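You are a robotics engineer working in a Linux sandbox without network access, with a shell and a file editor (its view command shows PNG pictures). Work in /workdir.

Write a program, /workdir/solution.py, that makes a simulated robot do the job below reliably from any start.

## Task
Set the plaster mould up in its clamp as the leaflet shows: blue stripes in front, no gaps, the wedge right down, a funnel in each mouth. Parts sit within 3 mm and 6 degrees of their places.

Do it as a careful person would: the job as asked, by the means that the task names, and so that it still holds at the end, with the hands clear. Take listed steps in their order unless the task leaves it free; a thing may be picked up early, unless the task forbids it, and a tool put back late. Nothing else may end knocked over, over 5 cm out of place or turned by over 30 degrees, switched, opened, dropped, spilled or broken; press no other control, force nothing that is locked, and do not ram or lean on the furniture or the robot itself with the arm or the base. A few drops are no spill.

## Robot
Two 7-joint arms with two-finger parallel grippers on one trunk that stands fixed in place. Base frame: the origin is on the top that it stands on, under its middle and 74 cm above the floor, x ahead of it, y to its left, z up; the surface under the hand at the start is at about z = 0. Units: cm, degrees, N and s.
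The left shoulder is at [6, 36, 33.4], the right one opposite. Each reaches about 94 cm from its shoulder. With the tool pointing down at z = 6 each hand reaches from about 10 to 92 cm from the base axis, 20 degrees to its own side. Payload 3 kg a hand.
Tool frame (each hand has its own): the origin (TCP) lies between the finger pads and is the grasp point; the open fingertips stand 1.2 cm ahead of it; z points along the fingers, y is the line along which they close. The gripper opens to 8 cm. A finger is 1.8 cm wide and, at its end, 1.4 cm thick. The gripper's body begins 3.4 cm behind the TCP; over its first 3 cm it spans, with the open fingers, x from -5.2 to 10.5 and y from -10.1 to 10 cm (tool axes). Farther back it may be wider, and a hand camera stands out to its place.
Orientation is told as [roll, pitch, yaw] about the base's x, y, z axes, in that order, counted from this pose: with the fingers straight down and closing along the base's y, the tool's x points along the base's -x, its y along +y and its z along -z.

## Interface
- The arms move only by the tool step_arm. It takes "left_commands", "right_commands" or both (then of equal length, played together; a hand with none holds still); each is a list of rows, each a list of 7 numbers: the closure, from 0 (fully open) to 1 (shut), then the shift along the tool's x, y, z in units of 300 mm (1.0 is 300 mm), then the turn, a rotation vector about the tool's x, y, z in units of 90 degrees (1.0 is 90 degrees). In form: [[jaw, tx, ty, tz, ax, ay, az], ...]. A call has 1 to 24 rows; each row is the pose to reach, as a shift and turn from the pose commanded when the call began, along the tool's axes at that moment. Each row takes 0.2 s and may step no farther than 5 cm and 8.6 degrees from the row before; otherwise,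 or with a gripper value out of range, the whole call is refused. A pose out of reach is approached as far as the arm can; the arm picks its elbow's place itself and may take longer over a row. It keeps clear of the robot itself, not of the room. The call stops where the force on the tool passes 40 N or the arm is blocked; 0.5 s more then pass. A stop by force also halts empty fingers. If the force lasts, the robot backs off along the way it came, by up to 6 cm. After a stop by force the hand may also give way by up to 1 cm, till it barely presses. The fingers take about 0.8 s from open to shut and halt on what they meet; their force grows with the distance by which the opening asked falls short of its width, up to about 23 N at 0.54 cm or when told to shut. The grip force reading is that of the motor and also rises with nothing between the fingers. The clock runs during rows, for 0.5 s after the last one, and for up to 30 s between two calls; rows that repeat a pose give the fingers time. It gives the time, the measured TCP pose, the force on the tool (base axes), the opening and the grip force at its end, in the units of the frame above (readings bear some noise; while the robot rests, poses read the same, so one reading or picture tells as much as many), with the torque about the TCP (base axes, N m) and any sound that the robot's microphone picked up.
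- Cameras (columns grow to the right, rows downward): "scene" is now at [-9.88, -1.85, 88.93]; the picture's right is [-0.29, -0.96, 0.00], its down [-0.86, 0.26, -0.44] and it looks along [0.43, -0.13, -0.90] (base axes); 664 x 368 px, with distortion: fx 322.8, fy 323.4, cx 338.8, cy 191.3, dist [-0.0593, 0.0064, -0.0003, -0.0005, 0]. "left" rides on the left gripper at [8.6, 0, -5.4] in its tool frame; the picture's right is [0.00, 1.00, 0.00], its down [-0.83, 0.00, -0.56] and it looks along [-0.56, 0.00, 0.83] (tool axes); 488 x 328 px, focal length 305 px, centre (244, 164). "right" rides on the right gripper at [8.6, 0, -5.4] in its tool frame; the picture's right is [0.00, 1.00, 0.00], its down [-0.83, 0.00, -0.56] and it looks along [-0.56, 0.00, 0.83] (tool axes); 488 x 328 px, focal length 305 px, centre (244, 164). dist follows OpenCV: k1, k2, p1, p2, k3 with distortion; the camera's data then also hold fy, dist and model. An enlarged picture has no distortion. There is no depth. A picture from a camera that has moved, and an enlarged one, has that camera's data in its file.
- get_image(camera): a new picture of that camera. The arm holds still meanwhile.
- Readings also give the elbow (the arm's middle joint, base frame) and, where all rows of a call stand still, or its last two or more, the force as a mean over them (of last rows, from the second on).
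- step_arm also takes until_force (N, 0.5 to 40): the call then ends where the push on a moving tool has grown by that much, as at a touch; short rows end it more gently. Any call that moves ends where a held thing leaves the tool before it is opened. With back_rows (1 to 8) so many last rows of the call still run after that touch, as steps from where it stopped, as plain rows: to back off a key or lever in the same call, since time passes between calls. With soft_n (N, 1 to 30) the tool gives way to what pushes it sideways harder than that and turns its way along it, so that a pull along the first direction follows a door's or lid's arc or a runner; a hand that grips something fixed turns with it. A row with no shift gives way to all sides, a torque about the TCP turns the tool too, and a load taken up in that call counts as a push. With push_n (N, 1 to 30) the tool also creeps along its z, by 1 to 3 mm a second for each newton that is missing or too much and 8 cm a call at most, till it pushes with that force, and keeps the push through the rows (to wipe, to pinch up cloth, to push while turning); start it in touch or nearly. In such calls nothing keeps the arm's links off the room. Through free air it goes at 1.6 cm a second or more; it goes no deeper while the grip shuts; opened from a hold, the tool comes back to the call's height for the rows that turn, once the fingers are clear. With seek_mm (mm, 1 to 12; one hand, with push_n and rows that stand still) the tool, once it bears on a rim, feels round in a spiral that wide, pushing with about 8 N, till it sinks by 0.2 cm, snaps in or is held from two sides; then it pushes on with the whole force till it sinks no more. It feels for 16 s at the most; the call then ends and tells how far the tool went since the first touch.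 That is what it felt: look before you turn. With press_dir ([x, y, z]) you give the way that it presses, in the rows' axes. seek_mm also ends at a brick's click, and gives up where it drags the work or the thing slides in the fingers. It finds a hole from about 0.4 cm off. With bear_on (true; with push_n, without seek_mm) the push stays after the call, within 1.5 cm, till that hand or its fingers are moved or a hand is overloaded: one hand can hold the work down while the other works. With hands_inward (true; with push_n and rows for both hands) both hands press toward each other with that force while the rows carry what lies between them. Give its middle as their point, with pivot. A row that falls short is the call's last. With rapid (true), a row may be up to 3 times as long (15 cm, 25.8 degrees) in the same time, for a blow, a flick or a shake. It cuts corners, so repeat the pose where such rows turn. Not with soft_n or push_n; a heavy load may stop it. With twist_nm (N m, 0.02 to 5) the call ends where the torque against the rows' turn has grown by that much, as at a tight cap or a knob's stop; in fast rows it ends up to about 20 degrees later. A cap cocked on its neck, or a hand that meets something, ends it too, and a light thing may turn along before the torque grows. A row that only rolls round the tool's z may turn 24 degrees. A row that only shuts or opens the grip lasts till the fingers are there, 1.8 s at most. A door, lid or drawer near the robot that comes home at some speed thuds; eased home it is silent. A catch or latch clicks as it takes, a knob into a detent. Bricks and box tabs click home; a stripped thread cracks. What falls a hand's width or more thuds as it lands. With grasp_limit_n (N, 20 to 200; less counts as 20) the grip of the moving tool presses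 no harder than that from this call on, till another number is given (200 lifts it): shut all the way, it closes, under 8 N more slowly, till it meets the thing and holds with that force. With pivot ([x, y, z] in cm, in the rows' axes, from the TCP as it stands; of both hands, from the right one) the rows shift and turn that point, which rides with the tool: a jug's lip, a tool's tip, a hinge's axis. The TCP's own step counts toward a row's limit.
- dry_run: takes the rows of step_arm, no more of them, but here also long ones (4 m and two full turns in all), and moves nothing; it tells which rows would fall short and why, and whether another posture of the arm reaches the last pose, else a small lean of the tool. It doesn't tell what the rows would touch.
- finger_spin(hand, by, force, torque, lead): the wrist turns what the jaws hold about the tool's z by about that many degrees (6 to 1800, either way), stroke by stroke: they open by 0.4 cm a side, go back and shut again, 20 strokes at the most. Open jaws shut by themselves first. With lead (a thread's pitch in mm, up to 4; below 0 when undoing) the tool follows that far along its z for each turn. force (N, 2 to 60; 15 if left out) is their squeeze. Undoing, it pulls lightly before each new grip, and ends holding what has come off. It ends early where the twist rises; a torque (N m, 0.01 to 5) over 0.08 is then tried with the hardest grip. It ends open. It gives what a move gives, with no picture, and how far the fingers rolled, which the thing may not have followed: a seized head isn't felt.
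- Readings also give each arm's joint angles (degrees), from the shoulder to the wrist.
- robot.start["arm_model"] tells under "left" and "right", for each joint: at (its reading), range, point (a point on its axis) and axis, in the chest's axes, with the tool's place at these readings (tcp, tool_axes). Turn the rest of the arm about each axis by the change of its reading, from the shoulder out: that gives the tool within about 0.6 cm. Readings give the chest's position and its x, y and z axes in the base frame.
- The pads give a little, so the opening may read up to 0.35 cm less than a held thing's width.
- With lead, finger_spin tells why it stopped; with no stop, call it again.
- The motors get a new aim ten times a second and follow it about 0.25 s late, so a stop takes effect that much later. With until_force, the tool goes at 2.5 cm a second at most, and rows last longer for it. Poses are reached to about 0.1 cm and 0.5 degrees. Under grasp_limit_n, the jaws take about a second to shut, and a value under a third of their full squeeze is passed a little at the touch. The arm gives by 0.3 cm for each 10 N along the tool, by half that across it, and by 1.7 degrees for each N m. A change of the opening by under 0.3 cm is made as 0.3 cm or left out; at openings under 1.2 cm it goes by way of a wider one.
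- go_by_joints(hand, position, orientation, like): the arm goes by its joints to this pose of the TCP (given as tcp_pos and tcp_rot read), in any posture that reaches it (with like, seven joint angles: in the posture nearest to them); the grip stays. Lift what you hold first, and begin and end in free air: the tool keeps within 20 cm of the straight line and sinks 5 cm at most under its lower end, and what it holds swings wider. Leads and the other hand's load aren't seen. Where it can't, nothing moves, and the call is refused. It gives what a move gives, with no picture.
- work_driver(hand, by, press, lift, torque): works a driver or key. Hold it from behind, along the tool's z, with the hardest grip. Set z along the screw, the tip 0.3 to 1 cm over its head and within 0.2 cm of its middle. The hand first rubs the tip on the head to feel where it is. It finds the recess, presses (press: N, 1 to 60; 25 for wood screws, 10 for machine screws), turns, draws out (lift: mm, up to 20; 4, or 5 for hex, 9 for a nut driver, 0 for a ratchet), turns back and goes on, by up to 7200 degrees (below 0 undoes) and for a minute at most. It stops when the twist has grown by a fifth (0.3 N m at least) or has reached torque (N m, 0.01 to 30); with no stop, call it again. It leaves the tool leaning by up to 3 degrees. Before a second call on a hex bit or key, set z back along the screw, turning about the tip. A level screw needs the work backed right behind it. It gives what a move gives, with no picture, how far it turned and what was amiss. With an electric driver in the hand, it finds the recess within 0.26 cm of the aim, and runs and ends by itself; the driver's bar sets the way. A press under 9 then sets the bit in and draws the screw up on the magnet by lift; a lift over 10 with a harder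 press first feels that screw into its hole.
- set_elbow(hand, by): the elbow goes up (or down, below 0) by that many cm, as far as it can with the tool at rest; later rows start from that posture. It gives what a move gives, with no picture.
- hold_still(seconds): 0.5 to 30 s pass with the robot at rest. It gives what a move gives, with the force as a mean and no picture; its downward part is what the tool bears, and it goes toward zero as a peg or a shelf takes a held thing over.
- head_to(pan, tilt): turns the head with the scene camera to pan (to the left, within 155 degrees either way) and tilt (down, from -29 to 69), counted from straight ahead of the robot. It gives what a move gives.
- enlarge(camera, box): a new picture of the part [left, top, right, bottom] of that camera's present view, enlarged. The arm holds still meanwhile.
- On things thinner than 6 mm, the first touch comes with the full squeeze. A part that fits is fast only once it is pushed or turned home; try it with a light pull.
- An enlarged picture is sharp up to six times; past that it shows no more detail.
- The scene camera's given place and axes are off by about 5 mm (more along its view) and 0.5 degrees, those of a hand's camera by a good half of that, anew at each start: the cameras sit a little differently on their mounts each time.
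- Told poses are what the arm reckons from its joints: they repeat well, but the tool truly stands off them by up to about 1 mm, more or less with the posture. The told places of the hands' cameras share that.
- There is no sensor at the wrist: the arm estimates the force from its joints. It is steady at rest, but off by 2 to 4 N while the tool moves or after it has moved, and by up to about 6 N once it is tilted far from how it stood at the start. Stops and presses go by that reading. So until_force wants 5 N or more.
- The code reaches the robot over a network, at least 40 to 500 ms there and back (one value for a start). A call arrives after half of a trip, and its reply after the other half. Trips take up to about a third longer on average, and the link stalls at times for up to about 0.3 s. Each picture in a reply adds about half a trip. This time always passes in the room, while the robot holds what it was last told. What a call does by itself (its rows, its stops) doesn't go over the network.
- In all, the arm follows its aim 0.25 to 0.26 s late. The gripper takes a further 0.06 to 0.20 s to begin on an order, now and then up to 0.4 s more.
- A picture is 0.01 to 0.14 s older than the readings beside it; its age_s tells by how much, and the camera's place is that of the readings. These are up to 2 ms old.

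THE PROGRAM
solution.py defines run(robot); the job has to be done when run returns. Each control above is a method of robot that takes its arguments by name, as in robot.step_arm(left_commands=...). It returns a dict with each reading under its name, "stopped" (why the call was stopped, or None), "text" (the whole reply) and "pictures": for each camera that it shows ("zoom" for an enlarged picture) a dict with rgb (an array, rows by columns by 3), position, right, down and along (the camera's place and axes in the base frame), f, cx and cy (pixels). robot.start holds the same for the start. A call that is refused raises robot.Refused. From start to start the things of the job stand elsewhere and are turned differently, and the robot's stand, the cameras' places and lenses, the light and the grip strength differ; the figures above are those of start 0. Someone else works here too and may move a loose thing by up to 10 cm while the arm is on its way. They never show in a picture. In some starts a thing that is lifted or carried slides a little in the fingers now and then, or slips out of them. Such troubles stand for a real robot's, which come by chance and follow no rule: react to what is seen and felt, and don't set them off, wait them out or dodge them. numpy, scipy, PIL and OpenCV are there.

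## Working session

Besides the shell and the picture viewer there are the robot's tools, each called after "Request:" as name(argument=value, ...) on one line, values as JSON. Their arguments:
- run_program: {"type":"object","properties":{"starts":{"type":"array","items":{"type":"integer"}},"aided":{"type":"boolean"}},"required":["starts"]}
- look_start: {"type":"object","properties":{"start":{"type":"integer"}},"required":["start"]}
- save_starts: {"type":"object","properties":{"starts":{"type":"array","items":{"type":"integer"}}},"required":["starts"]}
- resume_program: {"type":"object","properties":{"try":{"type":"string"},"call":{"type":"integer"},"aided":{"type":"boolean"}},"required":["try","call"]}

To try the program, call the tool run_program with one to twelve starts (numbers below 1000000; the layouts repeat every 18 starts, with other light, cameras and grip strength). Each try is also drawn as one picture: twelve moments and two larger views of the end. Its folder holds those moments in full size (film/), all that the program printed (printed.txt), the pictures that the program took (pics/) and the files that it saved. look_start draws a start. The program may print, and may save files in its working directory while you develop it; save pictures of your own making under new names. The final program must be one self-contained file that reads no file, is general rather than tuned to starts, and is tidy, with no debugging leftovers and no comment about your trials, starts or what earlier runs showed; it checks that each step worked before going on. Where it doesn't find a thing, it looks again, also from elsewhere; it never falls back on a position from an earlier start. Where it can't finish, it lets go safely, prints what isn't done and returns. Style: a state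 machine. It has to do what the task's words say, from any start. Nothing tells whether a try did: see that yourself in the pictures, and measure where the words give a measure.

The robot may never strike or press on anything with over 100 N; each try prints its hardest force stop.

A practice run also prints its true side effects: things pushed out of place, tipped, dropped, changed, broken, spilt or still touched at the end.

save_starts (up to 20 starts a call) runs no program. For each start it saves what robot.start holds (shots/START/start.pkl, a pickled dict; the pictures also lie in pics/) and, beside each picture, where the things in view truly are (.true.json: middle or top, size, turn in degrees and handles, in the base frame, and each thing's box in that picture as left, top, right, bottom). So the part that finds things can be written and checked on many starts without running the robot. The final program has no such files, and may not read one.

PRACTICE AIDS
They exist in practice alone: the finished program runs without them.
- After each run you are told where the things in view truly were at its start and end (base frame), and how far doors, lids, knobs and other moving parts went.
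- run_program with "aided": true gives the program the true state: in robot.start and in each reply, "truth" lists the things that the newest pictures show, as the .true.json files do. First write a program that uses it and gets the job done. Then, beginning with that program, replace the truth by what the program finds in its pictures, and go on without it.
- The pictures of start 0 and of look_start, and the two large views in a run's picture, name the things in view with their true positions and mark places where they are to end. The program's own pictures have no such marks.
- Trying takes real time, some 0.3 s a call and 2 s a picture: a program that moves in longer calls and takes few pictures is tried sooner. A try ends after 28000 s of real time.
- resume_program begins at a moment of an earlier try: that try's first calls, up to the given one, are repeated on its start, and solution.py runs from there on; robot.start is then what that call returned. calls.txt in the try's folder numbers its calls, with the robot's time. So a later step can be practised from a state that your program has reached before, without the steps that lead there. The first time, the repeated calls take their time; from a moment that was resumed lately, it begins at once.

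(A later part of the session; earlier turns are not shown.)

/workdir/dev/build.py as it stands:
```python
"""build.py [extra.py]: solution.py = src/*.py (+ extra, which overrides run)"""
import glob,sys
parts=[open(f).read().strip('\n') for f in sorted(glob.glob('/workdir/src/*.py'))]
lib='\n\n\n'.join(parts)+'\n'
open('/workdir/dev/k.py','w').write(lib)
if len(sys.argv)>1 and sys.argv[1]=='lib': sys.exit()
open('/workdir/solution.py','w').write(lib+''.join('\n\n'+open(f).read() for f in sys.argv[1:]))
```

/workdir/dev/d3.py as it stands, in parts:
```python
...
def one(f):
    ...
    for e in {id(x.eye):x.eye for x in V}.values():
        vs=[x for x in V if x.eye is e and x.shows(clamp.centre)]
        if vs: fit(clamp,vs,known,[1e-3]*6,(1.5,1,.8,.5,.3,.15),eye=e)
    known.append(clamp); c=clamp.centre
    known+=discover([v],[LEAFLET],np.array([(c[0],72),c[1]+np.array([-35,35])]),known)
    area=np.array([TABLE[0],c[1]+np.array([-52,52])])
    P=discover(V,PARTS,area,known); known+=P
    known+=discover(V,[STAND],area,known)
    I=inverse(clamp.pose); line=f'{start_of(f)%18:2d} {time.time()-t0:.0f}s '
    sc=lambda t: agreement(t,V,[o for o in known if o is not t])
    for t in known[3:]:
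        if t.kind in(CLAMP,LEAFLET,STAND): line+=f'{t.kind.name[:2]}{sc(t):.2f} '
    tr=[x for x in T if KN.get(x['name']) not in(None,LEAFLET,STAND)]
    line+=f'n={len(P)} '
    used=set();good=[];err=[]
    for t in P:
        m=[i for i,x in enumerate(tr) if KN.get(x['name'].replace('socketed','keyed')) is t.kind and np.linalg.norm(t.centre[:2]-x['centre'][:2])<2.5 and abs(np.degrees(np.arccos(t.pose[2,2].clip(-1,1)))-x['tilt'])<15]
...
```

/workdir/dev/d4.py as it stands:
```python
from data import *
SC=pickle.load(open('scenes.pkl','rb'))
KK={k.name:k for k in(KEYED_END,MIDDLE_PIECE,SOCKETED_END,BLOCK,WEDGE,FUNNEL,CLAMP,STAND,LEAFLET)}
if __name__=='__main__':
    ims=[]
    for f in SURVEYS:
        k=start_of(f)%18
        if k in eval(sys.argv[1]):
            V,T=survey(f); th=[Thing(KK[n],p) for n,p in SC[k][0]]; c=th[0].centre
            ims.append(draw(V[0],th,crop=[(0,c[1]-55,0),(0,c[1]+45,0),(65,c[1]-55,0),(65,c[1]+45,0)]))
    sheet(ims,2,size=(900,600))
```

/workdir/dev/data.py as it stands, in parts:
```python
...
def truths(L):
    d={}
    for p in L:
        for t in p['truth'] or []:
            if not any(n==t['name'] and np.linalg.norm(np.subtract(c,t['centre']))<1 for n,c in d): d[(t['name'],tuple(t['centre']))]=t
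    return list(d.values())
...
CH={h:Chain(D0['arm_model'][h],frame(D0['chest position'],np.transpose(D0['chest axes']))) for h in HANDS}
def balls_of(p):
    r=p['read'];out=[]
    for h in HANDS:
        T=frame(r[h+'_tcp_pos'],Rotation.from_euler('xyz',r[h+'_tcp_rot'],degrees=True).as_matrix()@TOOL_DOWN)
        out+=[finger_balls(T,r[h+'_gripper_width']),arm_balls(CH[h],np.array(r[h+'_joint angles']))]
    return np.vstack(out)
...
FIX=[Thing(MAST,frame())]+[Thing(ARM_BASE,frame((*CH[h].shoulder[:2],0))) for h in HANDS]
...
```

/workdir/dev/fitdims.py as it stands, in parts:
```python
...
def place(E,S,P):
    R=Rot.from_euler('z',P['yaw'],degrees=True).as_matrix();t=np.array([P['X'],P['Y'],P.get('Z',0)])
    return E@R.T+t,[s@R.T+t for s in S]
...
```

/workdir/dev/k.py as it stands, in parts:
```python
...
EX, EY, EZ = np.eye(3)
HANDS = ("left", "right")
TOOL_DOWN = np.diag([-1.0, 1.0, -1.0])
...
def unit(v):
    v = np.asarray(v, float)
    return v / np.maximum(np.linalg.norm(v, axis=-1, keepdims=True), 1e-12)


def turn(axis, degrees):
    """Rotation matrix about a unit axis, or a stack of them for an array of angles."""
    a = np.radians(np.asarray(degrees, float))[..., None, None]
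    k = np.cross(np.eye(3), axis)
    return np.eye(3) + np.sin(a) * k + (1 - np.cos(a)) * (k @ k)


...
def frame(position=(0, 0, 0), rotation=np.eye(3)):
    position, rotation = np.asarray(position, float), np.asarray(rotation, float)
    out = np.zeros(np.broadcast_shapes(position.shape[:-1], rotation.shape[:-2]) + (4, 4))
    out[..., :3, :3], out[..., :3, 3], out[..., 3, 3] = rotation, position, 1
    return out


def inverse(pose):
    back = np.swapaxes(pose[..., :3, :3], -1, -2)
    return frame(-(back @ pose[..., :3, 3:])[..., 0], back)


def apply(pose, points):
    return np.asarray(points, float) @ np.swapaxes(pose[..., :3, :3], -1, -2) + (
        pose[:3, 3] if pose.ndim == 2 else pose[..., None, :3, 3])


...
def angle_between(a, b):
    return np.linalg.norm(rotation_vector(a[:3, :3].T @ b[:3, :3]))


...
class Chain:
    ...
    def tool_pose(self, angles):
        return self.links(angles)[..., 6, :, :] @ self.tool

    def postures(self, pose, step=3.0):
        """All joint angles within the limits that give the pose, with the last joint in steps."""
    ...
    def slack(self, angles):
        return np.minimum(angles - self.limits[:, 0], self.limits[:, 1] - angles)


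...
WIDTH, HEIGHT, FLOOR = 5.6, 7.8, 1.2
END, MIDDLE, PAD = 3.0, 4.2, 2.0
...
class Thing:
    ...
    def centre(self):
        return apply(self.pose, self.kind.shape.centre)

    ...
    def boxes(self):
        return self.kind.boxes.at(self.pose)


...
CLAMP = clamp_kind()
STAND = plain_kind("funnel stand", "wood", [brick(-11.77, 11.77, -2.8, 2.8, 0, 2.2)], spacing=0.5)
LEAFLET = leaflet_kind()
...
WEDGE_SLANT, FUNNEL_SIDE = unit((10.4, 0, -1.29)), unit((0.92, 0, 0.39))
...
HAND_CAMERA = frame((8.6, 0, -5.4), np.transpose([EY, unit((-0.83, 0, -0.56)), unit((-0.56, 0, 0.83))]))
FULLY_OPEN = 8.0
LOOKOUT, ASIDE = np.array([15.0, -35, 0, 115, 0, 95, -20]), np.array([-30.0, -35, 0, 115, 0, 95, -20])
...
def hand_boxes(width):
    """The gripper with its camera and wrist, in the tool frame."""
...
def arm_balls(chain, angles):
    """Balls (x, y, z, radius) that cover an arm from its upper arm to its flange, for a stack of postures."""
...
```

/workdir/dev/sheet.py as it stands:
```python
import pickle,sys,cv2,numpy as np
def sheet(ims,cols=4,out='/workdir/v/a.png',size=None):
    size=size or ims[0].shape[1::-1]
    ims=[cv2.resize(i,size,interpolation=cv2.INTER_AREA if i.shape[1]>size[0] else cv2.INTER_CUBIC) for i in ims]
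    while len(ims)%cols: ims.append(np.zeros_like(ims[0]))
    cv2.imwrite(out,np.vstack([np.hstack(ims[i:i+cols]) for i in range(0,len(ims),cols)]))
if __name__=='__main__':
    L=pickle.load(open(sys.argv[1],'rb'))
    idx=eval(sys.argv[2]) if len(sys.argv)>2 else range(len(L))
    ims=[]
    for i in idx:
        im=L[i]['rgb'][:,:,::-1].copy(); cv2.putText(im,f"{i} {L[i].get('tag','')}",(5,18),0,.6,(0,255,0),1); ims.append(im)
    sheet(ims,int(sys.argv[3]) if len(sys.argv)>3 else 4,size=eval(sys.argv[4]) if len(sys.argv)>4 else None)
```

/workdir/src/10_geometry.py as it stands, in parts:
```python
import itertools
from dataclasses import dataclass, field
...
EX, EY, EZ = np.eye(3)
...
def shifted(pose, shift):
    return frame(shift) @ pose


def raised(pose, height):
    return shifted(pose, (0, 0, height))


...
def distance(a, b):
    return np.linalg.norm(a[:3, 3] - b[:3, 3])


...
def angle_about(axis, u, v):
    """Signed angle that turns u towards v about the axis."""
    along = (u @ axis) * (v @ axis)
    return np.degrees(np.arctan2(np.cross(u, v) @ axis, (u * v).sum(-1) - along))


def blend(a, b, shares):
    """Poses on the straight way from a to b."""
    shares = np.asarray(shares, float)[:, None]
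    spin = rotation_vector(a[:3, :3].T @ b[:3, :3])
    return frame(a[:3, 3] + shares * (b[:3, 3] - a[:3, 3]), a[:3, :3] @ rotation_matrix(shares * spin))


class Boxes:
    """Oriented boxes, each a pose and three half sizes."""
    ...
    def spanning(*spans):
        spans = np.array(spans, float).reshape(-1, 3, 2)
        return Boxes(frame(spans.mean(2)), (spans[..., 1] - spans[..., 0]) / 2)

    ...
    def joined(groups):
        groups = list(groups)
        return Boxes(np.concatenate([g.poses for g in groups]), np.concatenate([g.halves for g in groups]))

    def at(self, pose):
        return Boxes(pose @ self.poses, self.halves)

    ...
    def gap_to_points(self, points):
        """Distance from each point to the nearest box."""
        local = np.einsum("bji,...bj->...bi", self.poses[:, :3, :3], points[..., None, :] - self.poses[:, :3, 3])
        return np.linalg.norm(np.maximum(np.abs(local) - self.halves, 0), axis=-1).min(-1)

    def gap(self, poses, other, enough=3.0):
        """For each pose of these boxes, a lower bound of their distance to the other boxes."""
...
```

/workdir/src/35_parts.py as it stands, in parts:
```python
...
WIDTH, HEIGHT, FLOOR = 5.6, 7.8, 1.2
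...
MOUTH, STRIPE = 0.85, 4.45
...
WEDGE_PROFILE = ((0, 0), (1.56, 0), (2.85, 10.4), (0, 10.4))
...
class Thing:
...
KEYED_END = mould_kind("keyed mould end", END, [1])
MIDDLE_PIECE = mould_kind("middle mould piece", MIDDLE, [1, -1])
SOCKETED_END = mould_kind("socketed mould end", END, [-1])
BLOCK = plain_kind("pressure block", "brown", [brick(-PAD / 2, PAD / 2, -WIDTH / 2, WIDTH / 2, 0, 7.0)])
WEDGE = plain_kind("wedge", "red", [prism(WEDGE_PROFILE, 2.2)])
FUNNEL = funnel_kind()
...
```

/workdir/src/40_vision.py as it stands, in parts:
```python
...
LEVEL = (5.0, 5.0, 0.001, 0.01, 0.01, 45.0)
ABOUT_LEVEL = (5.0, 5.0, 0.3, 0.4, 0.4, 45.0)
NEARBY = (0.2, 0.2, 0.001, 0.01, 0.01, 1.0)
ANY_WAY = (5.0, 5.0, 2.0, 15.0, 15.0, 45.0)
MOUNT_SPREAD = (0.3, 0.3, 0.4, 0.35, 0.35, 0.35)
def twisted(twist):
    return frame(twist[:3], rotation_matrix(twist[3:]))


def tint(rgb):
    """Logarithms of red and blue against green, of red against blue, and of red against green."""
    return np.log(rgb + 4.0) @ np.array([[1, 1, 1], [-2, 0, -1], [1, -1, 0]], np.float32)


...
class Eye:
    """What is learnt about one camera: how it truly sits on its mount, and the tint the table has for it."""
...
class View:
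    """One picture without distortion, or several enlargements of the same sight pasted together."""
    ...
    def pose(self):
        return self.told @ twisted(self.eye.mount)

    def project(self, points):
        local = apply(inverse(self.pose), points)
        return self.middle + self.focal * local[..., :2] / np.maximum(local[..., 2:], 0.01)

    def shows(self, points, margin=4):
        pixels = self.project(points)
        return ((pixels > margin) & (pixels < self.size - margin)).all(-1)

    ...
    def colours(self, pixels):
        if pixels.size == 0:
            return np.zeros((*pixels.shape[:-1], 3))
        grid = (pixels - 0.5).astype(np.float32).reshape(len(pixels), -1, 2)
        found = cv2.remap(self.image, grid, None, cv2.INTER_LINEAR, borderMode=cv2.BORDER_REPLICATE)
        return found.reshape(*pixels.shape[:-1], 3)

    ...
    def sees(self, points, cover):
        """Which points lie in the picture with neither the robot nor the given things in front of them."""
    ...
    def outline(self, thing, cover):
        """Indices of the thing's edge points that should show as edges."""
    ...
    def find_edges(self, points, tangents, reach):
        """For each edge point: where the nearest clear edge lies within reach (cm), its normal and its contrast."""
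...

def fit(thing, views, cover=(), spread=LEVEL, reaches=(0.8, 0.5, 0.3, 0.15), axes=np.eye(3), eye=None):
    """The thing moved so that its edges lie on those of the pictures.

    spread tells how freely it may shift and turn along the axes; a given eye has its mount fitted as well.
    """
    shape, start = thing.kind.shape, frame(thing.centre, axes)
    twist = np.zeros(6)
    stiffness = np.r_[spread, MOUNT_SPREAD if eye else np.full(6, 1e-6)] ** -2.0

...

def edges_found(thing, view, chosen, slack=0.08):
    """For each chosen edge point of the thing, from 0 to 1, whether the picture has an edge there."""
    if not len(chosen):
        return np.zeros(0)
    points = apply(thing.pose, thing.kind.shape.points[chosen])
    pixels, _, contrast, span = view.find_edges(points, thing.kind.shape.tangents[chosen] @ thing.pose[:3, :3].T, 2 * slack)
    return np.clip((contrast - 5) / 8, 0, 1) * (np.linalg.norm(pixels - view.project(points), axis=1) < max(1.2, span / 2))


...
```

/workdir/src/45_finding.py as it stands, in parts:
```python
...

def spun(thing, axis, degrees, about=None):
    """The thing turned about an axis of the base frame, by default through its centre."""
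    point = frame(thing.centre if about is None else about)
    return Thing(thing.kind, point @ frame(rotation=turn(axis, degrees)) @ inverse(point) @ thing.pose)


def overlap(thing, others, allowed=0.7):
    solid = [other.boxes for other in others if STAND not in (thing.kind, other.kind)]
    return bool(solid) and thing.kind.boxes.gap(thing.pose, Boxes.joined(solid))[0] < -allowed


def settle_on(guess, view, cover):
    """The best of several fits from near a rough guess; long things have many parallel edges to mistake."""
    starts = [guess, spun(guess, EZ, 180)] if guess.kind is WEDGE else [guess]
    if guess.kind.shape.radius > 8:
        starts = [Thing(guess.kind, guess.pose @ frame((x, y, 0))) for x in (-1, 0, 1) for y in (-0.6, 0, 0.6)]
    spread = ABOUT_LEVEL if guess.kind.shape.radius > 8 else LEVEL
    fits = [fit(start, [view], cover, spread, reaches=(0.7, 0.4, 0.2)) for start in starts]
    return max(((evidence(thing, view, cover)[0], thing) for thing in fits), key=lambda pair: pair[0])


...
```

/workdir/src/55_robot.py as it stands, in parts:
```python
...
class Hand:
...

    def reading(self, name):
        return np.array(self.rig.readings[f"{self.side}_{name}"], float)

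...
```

```bash
cd /workdir && python3 - <<'E'
p='src/35_parts.py'; s=open(p).read()
s+='''
ENDS, MOULD_KINDS = (KEYED_END, SOCKETED_END), (KEYED_END, MIDDLE_PIECE, SOCKETED_END)


def about(point, axis, degrees):
    """A turn about the axis through the point, or a stack of them."""
    return frame(point) @ frame(rotation=turn(unit(axis), degrees)) @ frame(np.negative(point))


def flips(kind):
    return np.array([frame()] + [about(kind.shape.centre, axis, 180) for axis in np.eye(3)])


def symmetries(kind):
    """The turns, in its own frame, after which a thing is as good as before."""
    return about((0, 0, 0), EZ, np.arange(0, 360, 15)) if kind is FUNNEL else flips(kind) if kind is BLOCK else frame()[None]


def lookalikes(thing):
    """The thing itself and whatever could be mistaken for it at the same place."""
    if thing.kind is WEDGE:
        tip, top = np.mean(WEDGE_PROFILE[:2], 0), np.mean(WEDGE_PROFILE[2:], 0)
        return [thing, Thing(WEDGE, thing.pose @ about((tip[0], 0, 0), (top[0] - tip[0], 0, top[1]), 180))]
    if thing.kind in MOULD_KINDS:
        return [Thing(kind, thing.pose @ flip) for kind in (ENDS if thing.kind in ENDS else [thing.kind]) for flip in flips(kind)]
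    return [thing]
'''
open(p,'w').write(s)

p='src/40_vision.py'; s=open(p).read()
i=s.index('def fit('); j=s.index('def edges_found')
s=s[:i]+'''def alignment(things, views, cover, spread, reaches, axes=np.eye(3), eye=None):
    """The motion that lays the edges of a rigid group of things on those of the pictures.

    spread tells how freely the group may shift and turn along the axes; a given eye has its mount fitted as well.
    """
    middle, twist = frame(things[0].centre, axes), np.zeros(6)
    stiffness = np.r_[spread, MOUNT_SPREAD if eye else np.full(6, 1e-6)] ** -2.0

    def motion():
        return middle @ twisted(twist) @ inverse(middle)

    for reach in reaches:
        group, matches = [Thing(thing.kind, motion() @ thing.pose) for thing in things], []
        for view, (thing, now) in itertools.product(views, zip(things, group)):
            chosen = view.outline(now, [*cover, *(other for other in group if other is not now)])
            if len(chosen):
                points, tangents = now.kind.shape.points[chosen], now.kind.shape.tangents[chosen]
                found = view.find_edges(apply(now.pose, points), tangents @ now.pose[:3, :3].T, reach)
                matches.append((view, apply(thing.pose, points), *found))
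        for _ in range(3):
            now, normal = motion(), np.diag(stiffness)
            pull = stiffness * np.r_[twist, eye.mount if eye else np.zeros(6)]
            for view, unmoved, pixels, across, contrast, span in matches:
                points = apply(now, unmoved)
                local = apply(inverse(view.pose), points)
                misses = ((view.project(points) - pixels) * across).sum(1)
                slope = np.c_[across, -(across * local[:, :2]).sum(1) / local[:, 2]] * view.focal / local[:, 2:]
                in_axes = slope @ view.pose[:3, :3].T @ axes
                jacobian = np.c_[in_axes, np.radians(np.cross((points - (now @ middle)[:3, 3]) @ axes, in_axes)),
                                 -slope, -np.radians(np.cross(local, slope))]
                weights = np.clip((contrast - 6) / 20, 0, 1) / (1 + (misses / max(0.6, span / 4)) ** 2) / 2
                normal += jacobian.T @ (weights[:, None] * jacobian)
                pull += jacobian.T @ (weights * misses)
            step = np.linalg.solve(normal, -pull)
            twist = twist + step[:6]
            if eye:
                eye.mount = eye.mount + step[6:]
    return motion()


def fit(thing, views, cover, spread=LEVEL, reaches=(0.8, 0.5, 0.3, 0.15), **options):
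    return Thing(thing.kind, alignment([thing], views, cover, spread, reaches, **options) @ thing.pose)


'''+s[j:]
s+='''

def stripe_shows(thing, view, cover):
    """1 if a mould piece's blue stripe is where it should be, -1 if it is not, 0 if that place is out of sight."""
    stripe = apply(thing.pose, [(x, -WIDTH / 2, STRIPE) for x in np.linspace(-1, 1, 7)])
    stripe = stripe[view.sees(stripe, cover) & (unit(stripe - view.pose[:3, 3]) @ thing.pose[:3, 1] > 0.25)]
    if len(stripe) < 3:
        return 0
    across = np.array([-1.0, -0.12, 0, 0.12, 1.0])[:, None] * thing.pose[:3, 2]
    warmth = tint(view.colours(view.project(stripe[:, None] + across)))[..., 1]
    return 1 if np.median(warmth[:, [0, 4]].min(1) - warmth[:, 1:4].min(1)) > 0.3 else -1


def identify(thing, views, cover):
    """The lookalike of the thing that the pictures show, and by how many cm of edges and stripe it beats the next."""
    def support(guess, view):
        guess = fit(guess, [view], cover, NEARBY, (0.3, 0.15))
        found = edges_found(guess, view, view.outline(guess, cover), slack=0.06)
        return 0.3 * (2 * found - 1).sum() + (4 * stripe_shows(guess, view, cover) if guess.kind in MOULD_KINDS else 0)

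    guesses = [fit(guess, views, cover, ANY_WAY, (0.3, 0.15)) for guess in lookalikes(thing)]
    supports = np.array([sum(support(guess, view) for view in views) for guess in guesses])
    return guesses[supports.argmax()], supports.max() - np.sort(np.r_[supports, -np.inf])[-2]
'''
open(p,'w').write(s)

p='src/45_finding.py'; s=open(p).read()
i=s.index('def spun('); j=s.index('def overlap')
s=s[:i]+s[j:]
s=s.replace("starts = [guess, spun(guess, EZ, 180)] if guess.kind is WEDGE else [guess]","starts = [guess, Thing(WEDGE, about(guess.centre, EZ, 180) @ guess.pose)] if guess.kind is WEDGE else [guess]")
open(p,'w').write(s)
E
cat > dev/i1.py <<'E'
from data import *
for f in ['006_start10','007_start1','007_start16']:
    L=pickle.load(open(f'../runs/{f}/log.pkl','rb')); eyes={h:Eye() for h in HANDS}
    T=[x for x in map(truth_thing,truths(L)) if x]
    print(f,len(T))
    for i,p in enumerate(L):
        if p['cam']=='scene' or p['f']>320: continue
        e=Eye(); e.table=np.array([0.03,0.42,0.22])
        v=View(e,[p],balls_of(p)); line=''
        for t in T:
            if t.kind in MOULD_KINDS+(WEDGE,) and v.shows(t.centre,40) and np.linalg.norm(t.centre-v.pose[:3,3])<32:
                cover=[o for o in T if o is not t]
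                g=fit(t,[v],cover,ABOUT_LEVEL,(1.2,.8,.5,.3)); b,m=identify(g,[v],cover)
                line+=f" {t.kind.name[:3]}:{'ok' if b.kind is t.kind and angle_between(b.pose,t.pose)<20 else 'WRONG'} {m:.1f}"
        if line: print(' ',i,p['tag'],line)
E
python3 dev/build.py lib && cd dev && OMP_NUM_THREADS=1 python3 i1.py
```

```text
006_start10 0
007_start1 13
  16 w8  soc:ok 4.0
  17 w5.6  soc:ok 4.0
  18 w3.5  soc:ok 4.0
  19 w0  soc:ok 4.0
007_start16 12
  16 w8  mid:ok 9.2
  17 w5.6  mid:ok 0.0
  18 w3.5  mid:ok 0.0
  19 w0  mid:ok 0.0
```

```bash
cd /workdir/dev && cat >> data.py <<'E'
import json
def shot_truth(s):
    d={}
    for c in('scene','left','right'):
        for t in json.load(open(f'/workdir/shots/{s}/pics/000_{c}.true.json'))['things']: d[(t['name'],tuple(t['centre']))]=t
    return list(d.values())
E
sed -i "s/truths(L))/truths(L) or shot_truth(10))/; s/p\['f'\]>320/p['f']>340/; s/v.shows(t.centre,40)/v.shows(t.centre,20)/" i1.py && OMP_NUM_THREADS=1 python3 i1.py
```

```text
006_start10 12
007_start1 13
  16 w8  soc:ok 4.0
  17 w5.6  soc:ok 4.0
  18 w3.5  soc:ok 4.0
  19 w0  soc:ok 4.0
007_start16 12
  16 w8  mid:ok 9.2
  17 w5.6  mid:ok 0.0
  18 w3.5  mid:ok 0.0
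  19 w0  mid:ok 0.0
```

```bash
cd /workdir/dev && sed -i "s/p\['f'\]>340/p['f']>480/" i1.py && python3 - <<'E'
import pickle
for f in ['006_start10','007_start1']:
    L=pickle.load(open(f'../runs/{f}/log.pkl','rb')); print([(round(p['f']),p['rgb'].shape[:2]) for p in L][:14:3])
E
OMP_NUM_THREADS=1 python3 i1.py
```

```text
[(1065, (328, 488)), (670, (328, 488)), (670, (328, 488)), (548, (328, 488)), (913, (328, 488))]
[(396, (328, 488)), (396, (328, 488)), (396, (328, 488)), (426, (328, 488)), (762, (328, 488))]
006_start10 12
007_start1 13
  16 w8  soc:ok 4.0
  17 w5.6  soc:ok 4.0
  18 w3.5  soc:ok 4.0
  19 w0  soc:ok 4.0
007_start16 12
  16 w8  mid:ok 9.2
  17 w5.6  mid:ok 0.0
  18 w3.5  mid:ok 0.0
  19 w0  mid:ok 0.0
```

```bash
cd /workdir/dev && sed -i "s/p\['f'\]>480/p['f']>4800/; s/<32:/<45:/" i1.py && OMP_NUM_THREADS=1 python3 i1.py
```

```text
006_start10 12
  3 mid  mid:ok 4.0
  4 mid  mid:ok 0.0
  5 mid  mid:ok 4.0
  6 mid2  mid:ok 0.0
  7 mid2  mid:ok 4.0
  8 wedge  wed:ok 15.1
  9 wedge  wed:WRONG 1.4
  10 block  wed:WRONG 0.2
  13 keyed  mid:ok 4.0 soc:WRONG 0.0
  14 keyed  mid:ok 4.0 soc:WRONG 0.0
  15 sock  mid:ok 0.0 soc:WRONG 0.0
  16 sock  mid:ok 0.0 soc:ok 4.0
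007_start1 13
  9 stand  key:ok 4.0
  10 stand  key:ok 4.0 wed:ok 16.3
  12 wedge  wed:ok 11.6
  16 w8  soc:ok 4.0
  17 w5.6  soc:ok 4.0
  18 w3.5  soc:ok 4.0
  19 w0  soc:ok 4.0
007_start16 12
  0 clamp  soc:ok 4.0
  3 clamp  soc:ok 4.0
  6 clamp  soc:ok 4.0
  10 stand  wed:WRONG 0.6
  12 wedge  wed:ok 2.4
  16 w8  mid:ok 9.2
  17 w5.6  mid:ok 0.0
  18 w3.5  mid:ok 0.0
  19 w0  mid:ok 0.0
```

```bash
cd /workdir && cat > src/60_planning.py <<'E'
# ---------------------------------------------------------------- planning

HOVER, SAFE_GAP, TIGHT_GAP, STEEPEST = 9.0, 1.5, 0.3, 62


def awkwardness(poses):
    """Cost of tool poses by how far the fingers lean and their closing line slopes; infinite where it is too far."""
    lean = np.degrees(np.arccos(np.clip(-poses[..., 2, 2], -1, 1)))
    slope = np.degrees(np.arcsin(np.clip(np.abs(poses[..., 2, 1]), 0, 1)))
    return np.where((lean < STEEPEST) & (slope < 25), (lean / 30) ** 2 + (slope / 8) ** 2, np.inf)


@dataclass
class Grasps:
    """Ways to hold a thing: tool poses in its frame, its width there, how far the jaws open for it and how poor each is."""
    poses: np.ndarray
    widths: np.ndarray
    openings: np.ndarray
    costs: np.ndarray


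def grasps_of(kind, *families):
    """Each family is a closing axis, a width, the play of the open jaws and grasp points with their costs."""
    rows = []
    for axis, width, play, points in families:
        for sign, angle in itertools.product((1, -1), range(0, 360, 5)):
            z = turn(unit(axis), angle) @ unit(np.cross(axis, np.cross(axis, EZ)))
            rotation = np.transpose([np.cross(sign * unit(axis), z), sign * unit(axis), z])
            rows += [(frame(point, rotation), width, min(FULLY_OPEN, width + play), cost) for *point, cost in points]
    poses, widths, openings, costs = map(np.array, zip(*rows))
    free = hand_boxes(FULLY_OPEN).gap(poses, kind.boxes) > 0.65
    return Grasps(poses[free], widths[free], openings[free], costs[free])


def slab_grasps(kind, thickness, height):
    side = max(0.5, thickness / 2 - 1.1)
    levels = ((height - 2.1, 0.0), (height - 1.5, 0.3), (height - 0.9, 1.0), (height / 2, 0.0), (2.1, 0.0), (1.2, 0.5))
    return grasps_of(kind, (EY, WIDTH, 2.0, [(x, 0, z, cost + abs(x)) for x in (-side, 0, side) for z, cost in levels]),
                     (EX, thickness, 2.0, [(0, y, z, cost + 2) for y in (-1.9, 1.9) for z, cost in levels]))


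GRASPS = {
    KEYED_END: slab_grasps(KEYED_END, END, HEIGHT), SOCKETED_END: slab_grasps(SOCKETED_END, END, HEIGHT),
    MIDDLE_PIECE: slab_grasps(MIDDLE_PIECE, MIDDLE, HEIGHT), BLOCK: slab_grasps(BLOCK, PAD, 7.0),
    WEDGE: grasps_of(WEDGE, (EY, 4.4, 2.0, [(x, 0, z, abs(z - 8.4) / 2 + abs(x - 1.3))
                                            for x in (0.5, 0.9, 1.3, 1.7, 2.1) for z in (8.4, 9.2)]),
                     (EX + WEDGE_SLANT, 2.3, 2.4, [(1.15, y, 5.8, 2 + abs(y)) for y in (-1, 0, 1)])),
    FUNNEL: grasps_of(FUNNEL, *((turn(EZ, yaw) @ EY, 3.5, 1.2, [(0, 0, 3.2, 0.0), (0, 0, 3.7, 0.4), (0, 0, 4.2, 2.0)])
                                for yaw in range(0, 180, 15))),
}


@dataclass
class Transfer:
    """How a thing gets to a goal pose: the grasp, and the postures above the thing and above the goal."""
    grasp: np.ndarray
    width: float
    opening: float
    goal: np.ndarray
    above_thing: np.ndarray
    above_goal: np.ndarray
    cost: float


class Planner:
    """Finds grasps, postures and ways for one hand among the things as they stand."""

    def __init__(self, hand, things, limits):
        self.hand, self.chain = hand, hand.chain
        other = next(h for h in hand.rig.hands if h is not hand)
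        balls = arm_balls(other.chain, other.angles)
        surroundings = [limits, Boxes(frame(balls[:, :3]), 0.85 * balls[:, [3, 3, 3]]), hand_boxes(FULLY_OPEN).at(other.pose)]
        self.for_hand = Boxes.joined(surroundings + [thing.boxes for thing in things])
        self.for_arm = Boxes.joined(surroundings + [
            thing.boxes for thing in things if np.linalg.norm(thing.pose[:2, 3] - self.chain.shoulder[:2]) > 1])

    def hand_gap(self, poses, boxes):
        return boxes.gap(poses, self.for_hand)

    def arm_gap(self, angles):
        balls = arm_balls(self.chain, angles)
        return (self.for_arm.gap_to_points(balls[..., :3]) - balls[..., 3]).min(-1)

    def crowding(self, poses, openings, shifts):
        """Cost of tool poses by the room that the hand has there and at the shifts from there; infinite with too little."""
        gaps = np.zeros(len(poses))
        for opening in np.unique(openings):
            chosen = openings == opening
            gaps[chosen] = np.min([self.hand_gap(shifted(poses[chosen], shift), hand_boxes(opening)) for shift in shifts], 0)
        return np.where(gaps > TIGHT_GAP, 2 * np.maximum(0, SAFE_GAP - gaps) ** 2, np.inf)

    def strain(self, angles):
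        """How awkward postures are: twisted out of the arm's plane, or near the ends of the joints."""
        near_end = np.maximum(0, 22 - self.chain.slack(angles)) / 10
        return (angles[..., 2] / 60) ** 2 + (angles[..., 4] / 70) ** 2 + (near_end ** 2).sum(-1)

    def follow(self, angles, goal):
        """The posture in which the arm would end if its tool went straight to the goal, or None."""
        start = self.chain.tool_pose(angles)
        count = int(np.ceil(distance(start, goal) / 5 - 0.01))
        for pose in blend(start, goal, np.arange(1, count + 1) / count) if count else ():
            options = self.chain.postures(pose)
            if not len(options):
                return None
            nearest = options[np.argmin(np.linalg.norm(options - angles, axis=1) + 3 * self.strain(options))]
            if np.abs(nearest - angles).max() > 25 or self.chain.slack(nearest).min() < 3 or self.arm_gap(nearest) < 0:
                return None
            angles = nearest
        return angles

    def above(self, pose, height=HOVER):
        """The cost and the posture of the easiest way to be above the pose and go straight down to it."""
        options = self.chain.postures(pose)
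        options = options[self.chain.slack(options).min(1) > 3]
        options = options[self.arm_gap(options) > 0.5] if len(options) else options
        costs = self.strain(options) + np.abs(options - self.hand.angles).max(1, initial=0) / 150
        for i in np.argsort(costs)[:12:4]:
            upper = self.follow(options[i], raised(pose, height))
            if upper is not None:
                return (costs[i] + self.strain(upper)) / 2, upper
        return np.inf, None

    def transfer(self, thing, grasps, goals, lead, held=False):
        """The best way to take the thing to one of the goals (pose, cost), coming down a lead beside it, or None."""
        upward = np.array([0, 2, 5, HOVER])[:, None] * EZ
        picks = thing.pose @ grasps.poses
        pick_costs = np.zeros(len(picks)) if held else grasps.costs + awkwardness(picks)
        usable = np.flatnonzero(np.isfinite(pick_costs))
        if not held:
            pick_costs[usable] += self.crowding(picks[usable], grasps.openings[usable], upward)
        goals = [(pose @ symmetry, cost) for pose, cost in goals for symmetry in symmetries(thing.kind)]
        poses, goal_costs = map(np.array, zip(*goals))
        leaning = frame(rotation=poses[:, None, :3, :3] @ grasps.poses[usable, :3, :3])
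        totals = goal_costs[:, None] + pick_costs[usable] + awkwardness(leaning)
        order = np.argsort(totals, axis=None)[:min(4000, np.isfinite(totals).sum())]
        goal_of, grasp_of, totals = order // len(usable), usable[order % len(usable)], totals.ravel()[order]
        places = poses[goal_of] @ grasps.poses[grasp_of]
        totals += self.crowding(places, grasps.openings[grasp_of], [0 * lead, *(upward + lead)])
        totals += self.crowding(places, grasps.widths[grasp_of], [0 * lead, lead]) / 2
        above_pick = functools.cache(lambda i: (0.0, self.hand.angles) if held else self.above(picks[i]))
        best = None
        for tried, n in enumerate(np.argsort(totals)[:min(400, np.isfinite(totals).sum())]):
            if best and (totals[n] > best.cost or tried > 60):
                break
            i = grasp_of[n]
            pick_cost, start = above_pick(i)
            place_cost, end = (np.inf, None) if start is None else self.above(shifted(places[n], lead))
            cost = totals[n] + pick_cost + place_cost
            if cost < (best.cost if best else np.inf):
                best = Transfer(grasps.poses[i], grasps.widths[i], grasps.openings[i], poses[goal_of[n]], start, end, cost)
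        return best

    def path(self, start, end):
        return start + np.linspace(0, 1, 3 + int(np.abs(end - start).max() / 2.5))[:, None] * (end - start)

    def route(self, goal, boxes):
        """Postures through which the arm swings to the goal without touching anything, or None."""
        def stations(angles):
            pose = self.chain.tool_pose(angles)
            higher = [self.follow(angles, raised(pose, height)) for height in (7, 16)]
            side = np.sign(self.chain.axes[0, 2])
            bearing = side * angle_about(EZ, EX, pose[:3, 3] - self.chain.shoulder)
            aloft = np.array([np.clip(bearing, -90, 50), -15, 0, 115, 0, 80, angles[6]])
            return [[]] + [[h] for h in higher if h is not None] + [[h, aloft] for h in higher[:1] if h is not None] + [[aloft]]

        def length(stops):
            return sum(np.abs(b - a).max() + 15 for a, b in zip(stops, stops[1:]))

        start = self.hand.angles
        ends = np.array([start, goal])
        hand_margin = min(SAFE_GAP, self.hand_gap(self.chain.tool_pose(ends), boxes).min() - 0.2)
        arm_margin = min(SAFE_GAP, self.arm_gap(ends).min() - 0.2)

        def free(a, b):
            path = self.path(a, b)
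            return self.arm_gap(path).min() > arm_margin and self.hand_gap(self.chain.tool_pose(path), boxes).min() > hand_margin

        if free(start, goal):
            return self.legs(start, goal)
        for stops in sorted(([start, *up, *down[::-1], goal] for up in stations(start) for down in stations(goal)), key=length):
            if all(free(a, b) for a, b in zip(stops, stops[1:])):
                return [leg for a, b in zip(stops, stops[1:]) for leg in self.legs(a, b)]
        return None

    def legs(self, start, end):
        """A swing cut into parts on which the tool keeps near the straight line, as the robot asks."""
        points = self.chain.tool_pose(self.path(start, end))[:, :3, 3]
        line = np.linspace(points[0], points[-1], len(points))
        if np.linalg.norm(points - line, axis=1).max() < 12 and points[:, 2].min() > line[:, 2].min() - 3:
            return [end]
        return self.legs(start, (start + end) / 2) + self.legs((start + end) / 2, end)

    def viewpoints(self, target, sights):
        """Postures that aim the hand's camera at the target from the sights (bearing, elevation, range, cost), the best first."""
        bearing, elevation, reach, costs = np.transpose(sights)
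        level = turn(EZ, bearing) @ EX
        along = -(np.cos(np.radians(elevation))[:, None] * level + np.sin(np.radians(elevation))[:, None] * EZ)
        right = np.cross(level, EZ)
        cameras = frame(target - reach[:, None] * along, np.stack([right, np.cross(along, right), along], -1))
        poses = cameras @ inverse(HAND_CAMERA)
        free = np.flatnonzero(self.hand_gap(poses, hand_boxes(FULLY_OPEN)) > SAFE_GAP + 0.5)
        ways = [(costs[i] + cost, posture) for i in free for cost, posture in [self.above(poses[i], 0)] if posture is not None]
        return [posture for _, posture in sorted(ways, key=lambda way: way[0])]
E
sed -i 's/^import itertools$/import functools\nimport itertools/' src/10_geometry.py
cat > dev/p1.py <<'E'
from data import *
from d4 import SC,KK
class FH:
    def __init__(s,rig,side): s.rig,s.side,s.chain,s.angles=rig,side,CH[side],ASIDE
    @property
    def pose(s): return s.chain.tool_pose(s.angles)
class FR:
    def __init__(s): s.hands=[FH(s,h) for h in HANDS]
ST=[(KEYED_END,1.5,1.2,.8)]+[(MIDDLE_PIECE,x,1.2,.8) for x in(5.1,9.3,13.5)]+[(SOCKETED_END,17.1,1.2,.8),(BLOCK,19.6,1.2,.8),(WEDGE,20.6,1.2,.3)]+[(FUNNEL,x,7.7,0) for x in(3,7.2,11.4,15.6)]
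def one(k):
    th=[Thing(KK[n],p) for n,p in SC[k][0]]; clamp=th[0]; rig=FR()
    fixed=[t for t in th if t.kind in(CLAMP,LEAFLET,STAND)]
    loose=[x for x in map(truth_thing,SC[k][1]) if x and x.kind not in(LEAFLET,STAND)]
    loose+=[t for t in th if t.kind is FUNNEL and t.pose[2,2]<.9]
    placed=[]; lim=Boxes.spanning((-5,clamp.centre[0]+33,-150,150,-5,0),(clamp.centre[0]+33,100,-150,150,0,150))
    line=f'{k:2d} '; t0=time.time()
    for kind,x,z,lead in ST:
        goal=clamp.pose@frame((x,0,z)); res=None
        goals=[(raised(goal,h),c) for h,c in((1,0),(2.5,.5),(4,1))] if kind is WEDGE else [(goal,0)]
        c=sorted([t for t in loose if t.kind is kind],key=lambda t:t.pose[2,2])
        if not c: line+='?? '; placed.append(Thing(kind,goal)); continue
        t=c[0]
        for h in sorted(rig.hands,key=lambda h:np.linalg.norm(h.chain.shoulder[:2]-t.centre[:2])):
            P=Planner(h,FIX+fixed+placed+[o for o in loose if o is not t],lim)
            res=P.transfer(t,GRASPS[kind],goals,lead*clamp.pose[:3,0])
            if res: break
        line+=f'{kind.name[:2]}{h.side[0].upper()}{res.cost:.1f}/{np.degrees(np.arccos(-(t.pose@res.grasp)[2,2].clip(-1,1))):.0f} ' if res else f'{kind.name[:2]}--NONE '
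        loose.remove(t); placed.append(Thing(kind,goal))
    return line+f'{time.time()-t0:.0f}s'
if __name__=='__main__':
    from multiprocessing import Pool
    with Pool(2) as p:
        for r in p.imap(one,eval(sys.argv[1]) if len(sys.argv)>1 else sorted(SC)): print(r)
E
python3 dev/build.py lib && cd dev && OMP_NUM_THREADS=1 timeout 570 python3 p1.py
```

```text
 0 keR5.3/20 mi--NONE miL1.1/5 miR2.9/5 soL5.0/10 pr--NONE weL0.8/5 fuR6.0/5 fuR9.0/15 fuR10.1/15 fuR10.5/10 25s
 1 keR4.8/15 miR8.1/15 miL2.9/15 miR3.7/10 soL10.6/40 prR4.5/0 we--NONE fuL4.1/5 fuR3.6/5 fuR4.1/0 fuR3.7/5 28s
 2 keL12.8/30 miL7.7/30 miL12.7/40 mi--NONE so--NONE pr--NONE weR1.6/0 fuL4.7/5 fuL2.9/5 fuL2.3/0 fuR2.3/0 26s
 3 keL8.9/20 miR7.3/20 miL1.2/5 miR1.5/0 soL4.3/0 pr--NONE weR10.8/10 fuL2.6/0 fuR5.0/10 fuR6.3/5 fuR9.1/5 23s
 4 keR4.4/5 miR3.3/5 miR7.2/35 mi--NONE soR2.8/0 prR4.7/5 weR11.0/53 fuL4.1/15 fuR14.8/35 fuR13.7/25 fuR11.9/10 22s
 5 keL2.1/5 miR5.4/15 miL2.0/10 miR1.6/0 soR3.6/0 prR7.4/10 weR13.2/28 fuL3.0/0 fuL3.2/5 fuL9.7/40 fuR2.1/5 25s
 6 keL3.4/5 miR9.1/25 miL1.1/5 miR5.4/20 soL5.6/10 pr--NONE we--NONE fuL4.6/0 fuL1.6/0 fuR2.1/5 fuR2.7/5 32s
 7 keL2.3/5 miR1.9/5 miL1.2/5 miL6.8/25 soL9.6/20 prR8.4/5 weL0.8/5 fuL2.5/0 fuR9.8/20 fuR11.8/20 fuR10.9/10 30s
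 8 keR3.6/5 miR9.4/15 miL4.1/10 miR2.6/10 soR1.9/0 prL5.1/10 we--NONE fuL5.6/20 fuR5.4/10 fuR5.0/0 fuR4.1/5 22s
 9 keL4.8/5 miR3.8/10 miL6.1/15 miR3.6/10 soL3.8/5 pr--NONE weR9.7/25 fuL3.4/0 fuR7.6/10 fuL5.3/15 fuR11.0/10 27s
11 keL6.1/20 miR2.0/0 miL9.9/15 miR3.0/10 soL5.4/10 pr--NONE weR3.3/10 fuL3.8/0 fuL2.4/0 fuR2.0/0 fuR6.7/5 29s
13 keR5.9/10 miR9.0/40 miL2.5/5 miR1.1/5 soL3.3/5 prR5.1/0 we--NONE fuL2.6/0 fuR5.2/10 fuR14.4/30 fuR7.9/5 17s
14 keL2.3/5 miL13.0/30 miR12.1/0 miR9.4/15 so--NONE pr--NONE weR7.4/10 fuR1.7/0 fuR5.2/10 fuR6.8/5 fuR4.9/5 22s
16 keL3.9/5 miR12.8/25 miL6.0/15 miR2.6/10 soL1.9/0 prR11.3/15 we--NONE fuL11.4/27 fuR2.4/5 fuR3.6/15 fuR3.5/5 28s
```

```bash
cd /workdir/dev && cat > p2.py <<'E'
from p1 import *
print(CH['left'].limits.T, CH['right'].limits.T, CH['left'].axes.round(1).tolist(),CH['right'].axes.round(1).tolist())
rig=FR(); lim=Boxes.spanning((-5,73,-150,150,-5,0))
for h in rig.hands[1:]:
    P=Planner(h,FIX,lim)
    for p in [(40,-6,7),(40,-30,7),(30,-20,4),(20,-44,6),(20,-10,6),(11,-52,6),(48,-29,6),(9,8,6)]:
        line=f'{p} '
        for yaw in range(0,360,45):
            T=frame(p,turn(EZ,yaw)@TOOL_DOWN); c,q=P.above(T); line+=f'{c:.1f} '
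            if yaw==0: Q=h.chain.postures(T); q0=Q[np.argmin(P.strain(Q))] if len(Q) else None
        print(line,q0.round() if q0 is not None else None, P.arm_gap(q0) if q0 is not None else None)
E
python3 p2.py
```

```text
[[-164.  -99. -164.    6. -164.  -33. -209.]
 [ 164.   99.  164.  174.  164.  179.  119.]] [[-164.  -99. -164.    6. -164.  -33. -209.]
 [ 164.   99.  164.  174.  164.  179.  119.]] [[0.0, 0.0, -1.0], [-0.0, 1.0, 0.0], [-0.0, -0.0, -1.0], [-0.0, 1.0, 0.0], [-0.0, -0.0, -1.0], [0.0, 1.0, 0.0], [-0.0, -0.0, -1.0]] [[0.0, 0.0, 1.0], [-0.0, 1.0, 0.0], [-0.0, 0.0, 1.0], [0.0, 1.0, 0.0], [-0.0, -0.0, 1.0], [0.0, 1.0, 0.0], [0.0, 0.0, 1.0]]
(40, -6, 7) 0.3 0.3 0.3 0.3 0.4 0.6 2.5 0.4  [ 42.  16.  -1. 146.   1.  18.  41.] 16.999990816672625
(40, -30, 7) 2.1 2.1 2.1 2.1 2.3 inf 2.3 2.1  [  7.   5.   3. 165.  -1.  10.  11.] 17.000010083001342
(30, -20, 4) inf inf inf inf inf inf inf inf  [ 76.  13. -25. 166.  68.   6. -16.] 13.999961398096382
(20, -44, 6) inf inf inf inf inf inf inf inf  [ -50.    6.   37.  170.  144.   -6. -157.] 16.00050367813204
(20, -10, 6) inf inf inf inf inf inf inf inf  [132.  10. -55. 169.  55.  10.  23.] 5.972537138840007
(11, -52, 6) inf inf inf inf inf inf inf inf  [ -52.    7.  -36.  169. -144.   -7.   56.] 15.999623663422348
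(48, -29, 6) inf inf inf 0.8 0.9 3.2 1.0 inf  [ 12.  15.  -2. 150.   2.  15.   8.] 15.999977202342102
(9, 8, 6) inf 2.6 1.7 1.7 2.5 2.5 2.6 2.9  [ 86.  16.  -0. 148.   0.  16.  86.] -2.6175138955658106
```

```bash
cd /workdir && python3 - <<'E'
p='src/60_planning.py'; s=open(p).read()
s=s.replace('''    def __init__(self, hand, things, limits):
        self.hand, self.chain = hand, hand.chain
        other = next(h for h in hand.rig.hands if h is not hand)
        balls = arm_balls(other.chain, other.angles)
        surroundings = [limits, Boxes(frame(balls[:, :3]), 0.85 * balls[:, [3, 3, 3]]), hand_boxes(FULLY_OPEN).at(other.pose)]
''','''    def __init__(self, hand, other_angles, things, limits):
        self.hand, self.chain, self.estimates = hand, hand.chain, {}
        balls = arm_balls(hand.other.chain, other_angles)
        surroundings = [limits, Boxes(frame(balls[:, :3]), 0.85 * balls[:, [3, 3, 3]]),
                        hand_boxes(FULLY_OPEN).at(hand.other.chain.tool_pose(other_angles))]
''')
s=s.replace("near_end = np.maximum(0, 22 - self.chain.slack(angles)) / 10","near_end = np.maximum(0, COMFORT - self.chain.slack(angles)) / 8")
s=s.replace("TIGHT_GAP, STEEPEST = 9.0, 1.5, 0.3, 62\n","TIGHT_GAP, STEEPEST = 9.0, 1.5, 0.3, 62\nCOMFORT = np.array([20, 20, 20, 14, 20, 20, 20])\n")
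i=s.index("        above_pick = functools.cache"); j=s.index("    def path(")
s=s[:i]+'''        best, bound = None, np.inf
        for n in np.argsort(totals)[:np.isfinite(totals).sum()]:
            i, place = grasp_of[n], shifted(places[n], lead)
            rough = totals[n] + (0 if held or totals[n] >= bound else self.estimate(picks[i]))
            if rough < bound and rough + self.estimate(place) < bound:
                (pick_cost, start), (place_cost, end) = (0, None) if held else self.above(picks[i]), self.above(place)
                if totals[n] + pick_cost + place_cost < bound:
                    bound = totals[n] + pick_cost + place_cost
                    best = Transfer(grasps.poses[i], grasps.widths[i], grasps.openings[i], poses[goal_of[n]], start, end, bound)
        return best

'''+s[j:]
s=s.replace('''    def transfer(self''','''    def estimate(self, pose):
        """The cost of being above the pose, taken from a pose next to it where that is known."""
        key = (*np.rint(pose[:3, 3] / 3), *np.rint(pose[:3, 1:3].ravel() * 8))
        if key not in self.estimates:
            self.estimates[key] = self.above(pose)[0]
        return self.estimates[key]

    def transfer(self''')
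open(p,'w').write(s)
p='src/55_robot.py'; s=open(p).read()
s=s.replace('''    def reading(self, name):''','''    @property
    def other(self):
        return next(hand for hand in self.rig.hands if hand is not self)

    def reading(self, name):''')
open(p,'w').write(s)
p='dev/p1.py'; s=open(p).read()
s=s.replace("class FR:","    @property\n    def other(s): return next(h for h in s.rig.hands if h is not s)\nclass FR:")
s=s.replace('''        for h in sorted(rig.hands,key=lambda h:np.linalg.norm(h.chain.shoulder[:2]-t.centre[:2])):
            P=Planner(h,FIX+fixed+placed+[o for o in loose if o is not t],lim)
            res=P.transfer(t,GRASPS[kind],goals,lead*clamp.pose[:3,0])
            if res: break
''','''        rs=[(Planner(h,ASIDE,FIX+fixed+placed+[o for o in loose if o is not t],lim).transfer(t,GRASPS[kind],goals,lead*clamp.pose[:3,0]),h) for h in rig.hands]
        res,h=min(rs,key=lambda r:r[0].cost if r[0] else 1e9)
''').replace("--NONE ","--NONE{t.centre.round().astype(int)} ")
open(p,'w').write(s)
E
sed -i '/^import functools$/d' src/10_geometry.py
python3 dev/build.py lib && cd dev && OMP_NUM_THREADS=1 timeout 570 python3 p1.py
```

```text
 0 keL1.9/0 mi--NONE[ 21 -44   4] miL1.1/5 miR1.7/5 soR2.4/5 pr--NONE[ 49 -29   4] weL0.8/5 fuL3.8/5 fuL4.5/10 fuL4.5/15 fuL2.1/0 36s
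 1 keL3.7/10 miL1.3/5 miR1.3/0 miL2.1/5 soR4.1/15 prR4.3/0 we--NONE[ 25 -24   1] fuR1.3/0 fuL3.0/0 fuL2.9/0 fuL1.5/0 48s
 2 keR2.4/5 miL7.4/30 miR2.5/10 mi--NONE[ 45 -32   4] so--NONE[46 20  4] pr--NONE[45 -2  4] weL0.8/5 fuR2.2/0 fuR2.2/0 fuL2.3/0 fuL2.1/0 45s
 3 keR1.9/0 miL2.3/5 miL1.2/5 miR1.2/0 soL3.4/0 pr--NONE[50 -6  4] weL0.8/5 fuR1.4/5 fuL3.8/10 fuL3.8/10 fuL1.5/0 42s
 4 keR2.8/0 miR1.9/5 miR6.0/40 mi--NONE[ 11 -52   4] soR2.1/0 prR4.3/0 weR10.2/53 fuL4.1/15 fuL4.7/20 fuR12.1/30 fuR8.4/20 32s
 5 keR1.8/0 miL2.1/10 miR1.4/0 miL1.2/5 soL3.2/0 prL5.7/5 weL10.1/28 fuR1.6/0 fuL2.9/0 fuL9.7/40 fuL1.6/0 34s
 6 keR2.0/0 miL2.6/5 miL1.1/5 miL1.2/5 soR1.9/0 pr--NONE[ 24 -46   4] we--NONE[ 27 -24   1] fuR1.5/0 fuL1.6/0 fuR1.8/0 fuL1.5/0 49s
 7 keR1.9/0 miL1.2/5 miL1.2/5 miL6.6/25 soR1.9/0 prL7.3/10 weL0.8/5 fuL1.4/0 fuL2.8/0 fuL1.4/0 fuL1.4/0 47s
 8 keR2.4/5 miL1.9/5 miR2.7/15 miR2.6/15 soR1.9/0 prL5.1/10 we--NONE[ 26 -20   3] fuR5.1/15 fuL4.5/15 fuR4.0/0 fuL1.6/0 28s
 9 keR3.9/10 miL1.2/5 miR3.3/15 miL1.2/5 soL3.5/0 pr--NONE[ 27 -35   4] weL3.4/0 fuR1.3/0 fuL3.7/5 fuL5.3/15 fuL2.2/5 42s
11 keR1.9/5 miR1.8/5 miR4.0/5 miL1.2/5 soR4.5/5 pr--NONE[ 17 -18   4] weL0.9/5 fuR1.8/0 fuL1.7/0 fuR1.8/0 fuL2.1/5 55s
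13 keL5.8/10 miR8.9/40 miR1.2/5 miR1.1/5 soR2.3/0 prL4.4/0 we--NONE[ 33 -28   1] fuR1.2/0 fuL4.1/5 fuL7.0/30 fuL1.4/0 40s
14 keR1.9/0 miL12.9/30 miL4.0/5 miL1.2/5 so--NONE[14  1  4] pr--NONE[ 22 -27   4] weL0.9/5 fuR1.5/5 fuL4.8/10 fuL4.8/15 fuL1.3/0 46s
16 keR2.0/0 miL2.2/5 miR1.6/5 miL1.5/5 soL1.9/0 prL4.4/0 we--NONE[ 21 -24   1] fuR6.6/32 fuL2.3/5 fuL2.7/0 fuL1.5/0 51s
```

```bash
cd /workdir/dev && cat > p2.py <<'E'
from p1 import *
rig=FR(); lim=Boxes.spanning((-5,73,-150,150,-5,0))
for h in rig.hands[:1]:
    P=Planner(h,ASIDE,FIX,lim)
    for p in [(27,-35,6),(17,-18,6),(22,-27,6),(21,-44,6),(14,1,6),(9,8,6)]:
        line=f'{p} '
        for yaw in range(0,360,45):
            T=frame(p,turn(EZ,yaw)@TOOL_DOWN); c,q=P.above(T); line+=f'{c:.1f}/{P.hand_gap(T,hand_boxes(8))[0]:.0f} '
            if yaw==0: Q=h.chain.postures(T); q0=Q[np.argmin(P.strain(Q))] if len(Q) else None
        b=arm_balls(h.chain,q0)
        print(line,q0.round(), (P.for_arm.gap_to_points(b[:,:3])-b[:,3]).round())
print(arm_balls(CH['right'],ASIDE).round())
E
python3 p2.py
```

```text
(27, -35, 6) 0.7/3 inf/3 0.9/3 0.7/3 0.6/3 0.6/3 0.6/3 0.6/3  [73. 54.  1. 75. -1. 50. 74.] [20. 14.  9.  7.  9. 12.  4. -1. -0.  6.  4.]
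(17, -18, 6) 0.4/2 3.8/2 0.6/3 0.4/1 0.4/2 0.4/3 0.4/3 0.4/1  [ 81.  28.  -2. 126.   2.  26.  77.] [21. 17. 11.  8.  5.  5.  4.  3.  6.  3.  1.]
(22, -27, 6) inf/0 inf/1 inf/-0 inf/-1 inf/3 inf/3 inf/-0 inf/-1  [ 74.  40.   2. 103.  -2.  37.  77.] [21. 15. 10.  6.  7.  9.  9.  3. -0.  2. -1.]Traceback (most recent call last):
  File "/workdir/dev/p2.py", line 10, in <module>
    b=arm_balls(h.chain,q0)
  File "/workdir/dev/k.py", line 794, in arm_balls
    links = chain.links(angles)
  File "/workdir/dev/k.py", line 166, in links
    out = [self.joint(0, angles[..., 0])]
                         ~~~~~~^^^^^^^^
TypeError: 'NoneType' object is not subscriptable
```

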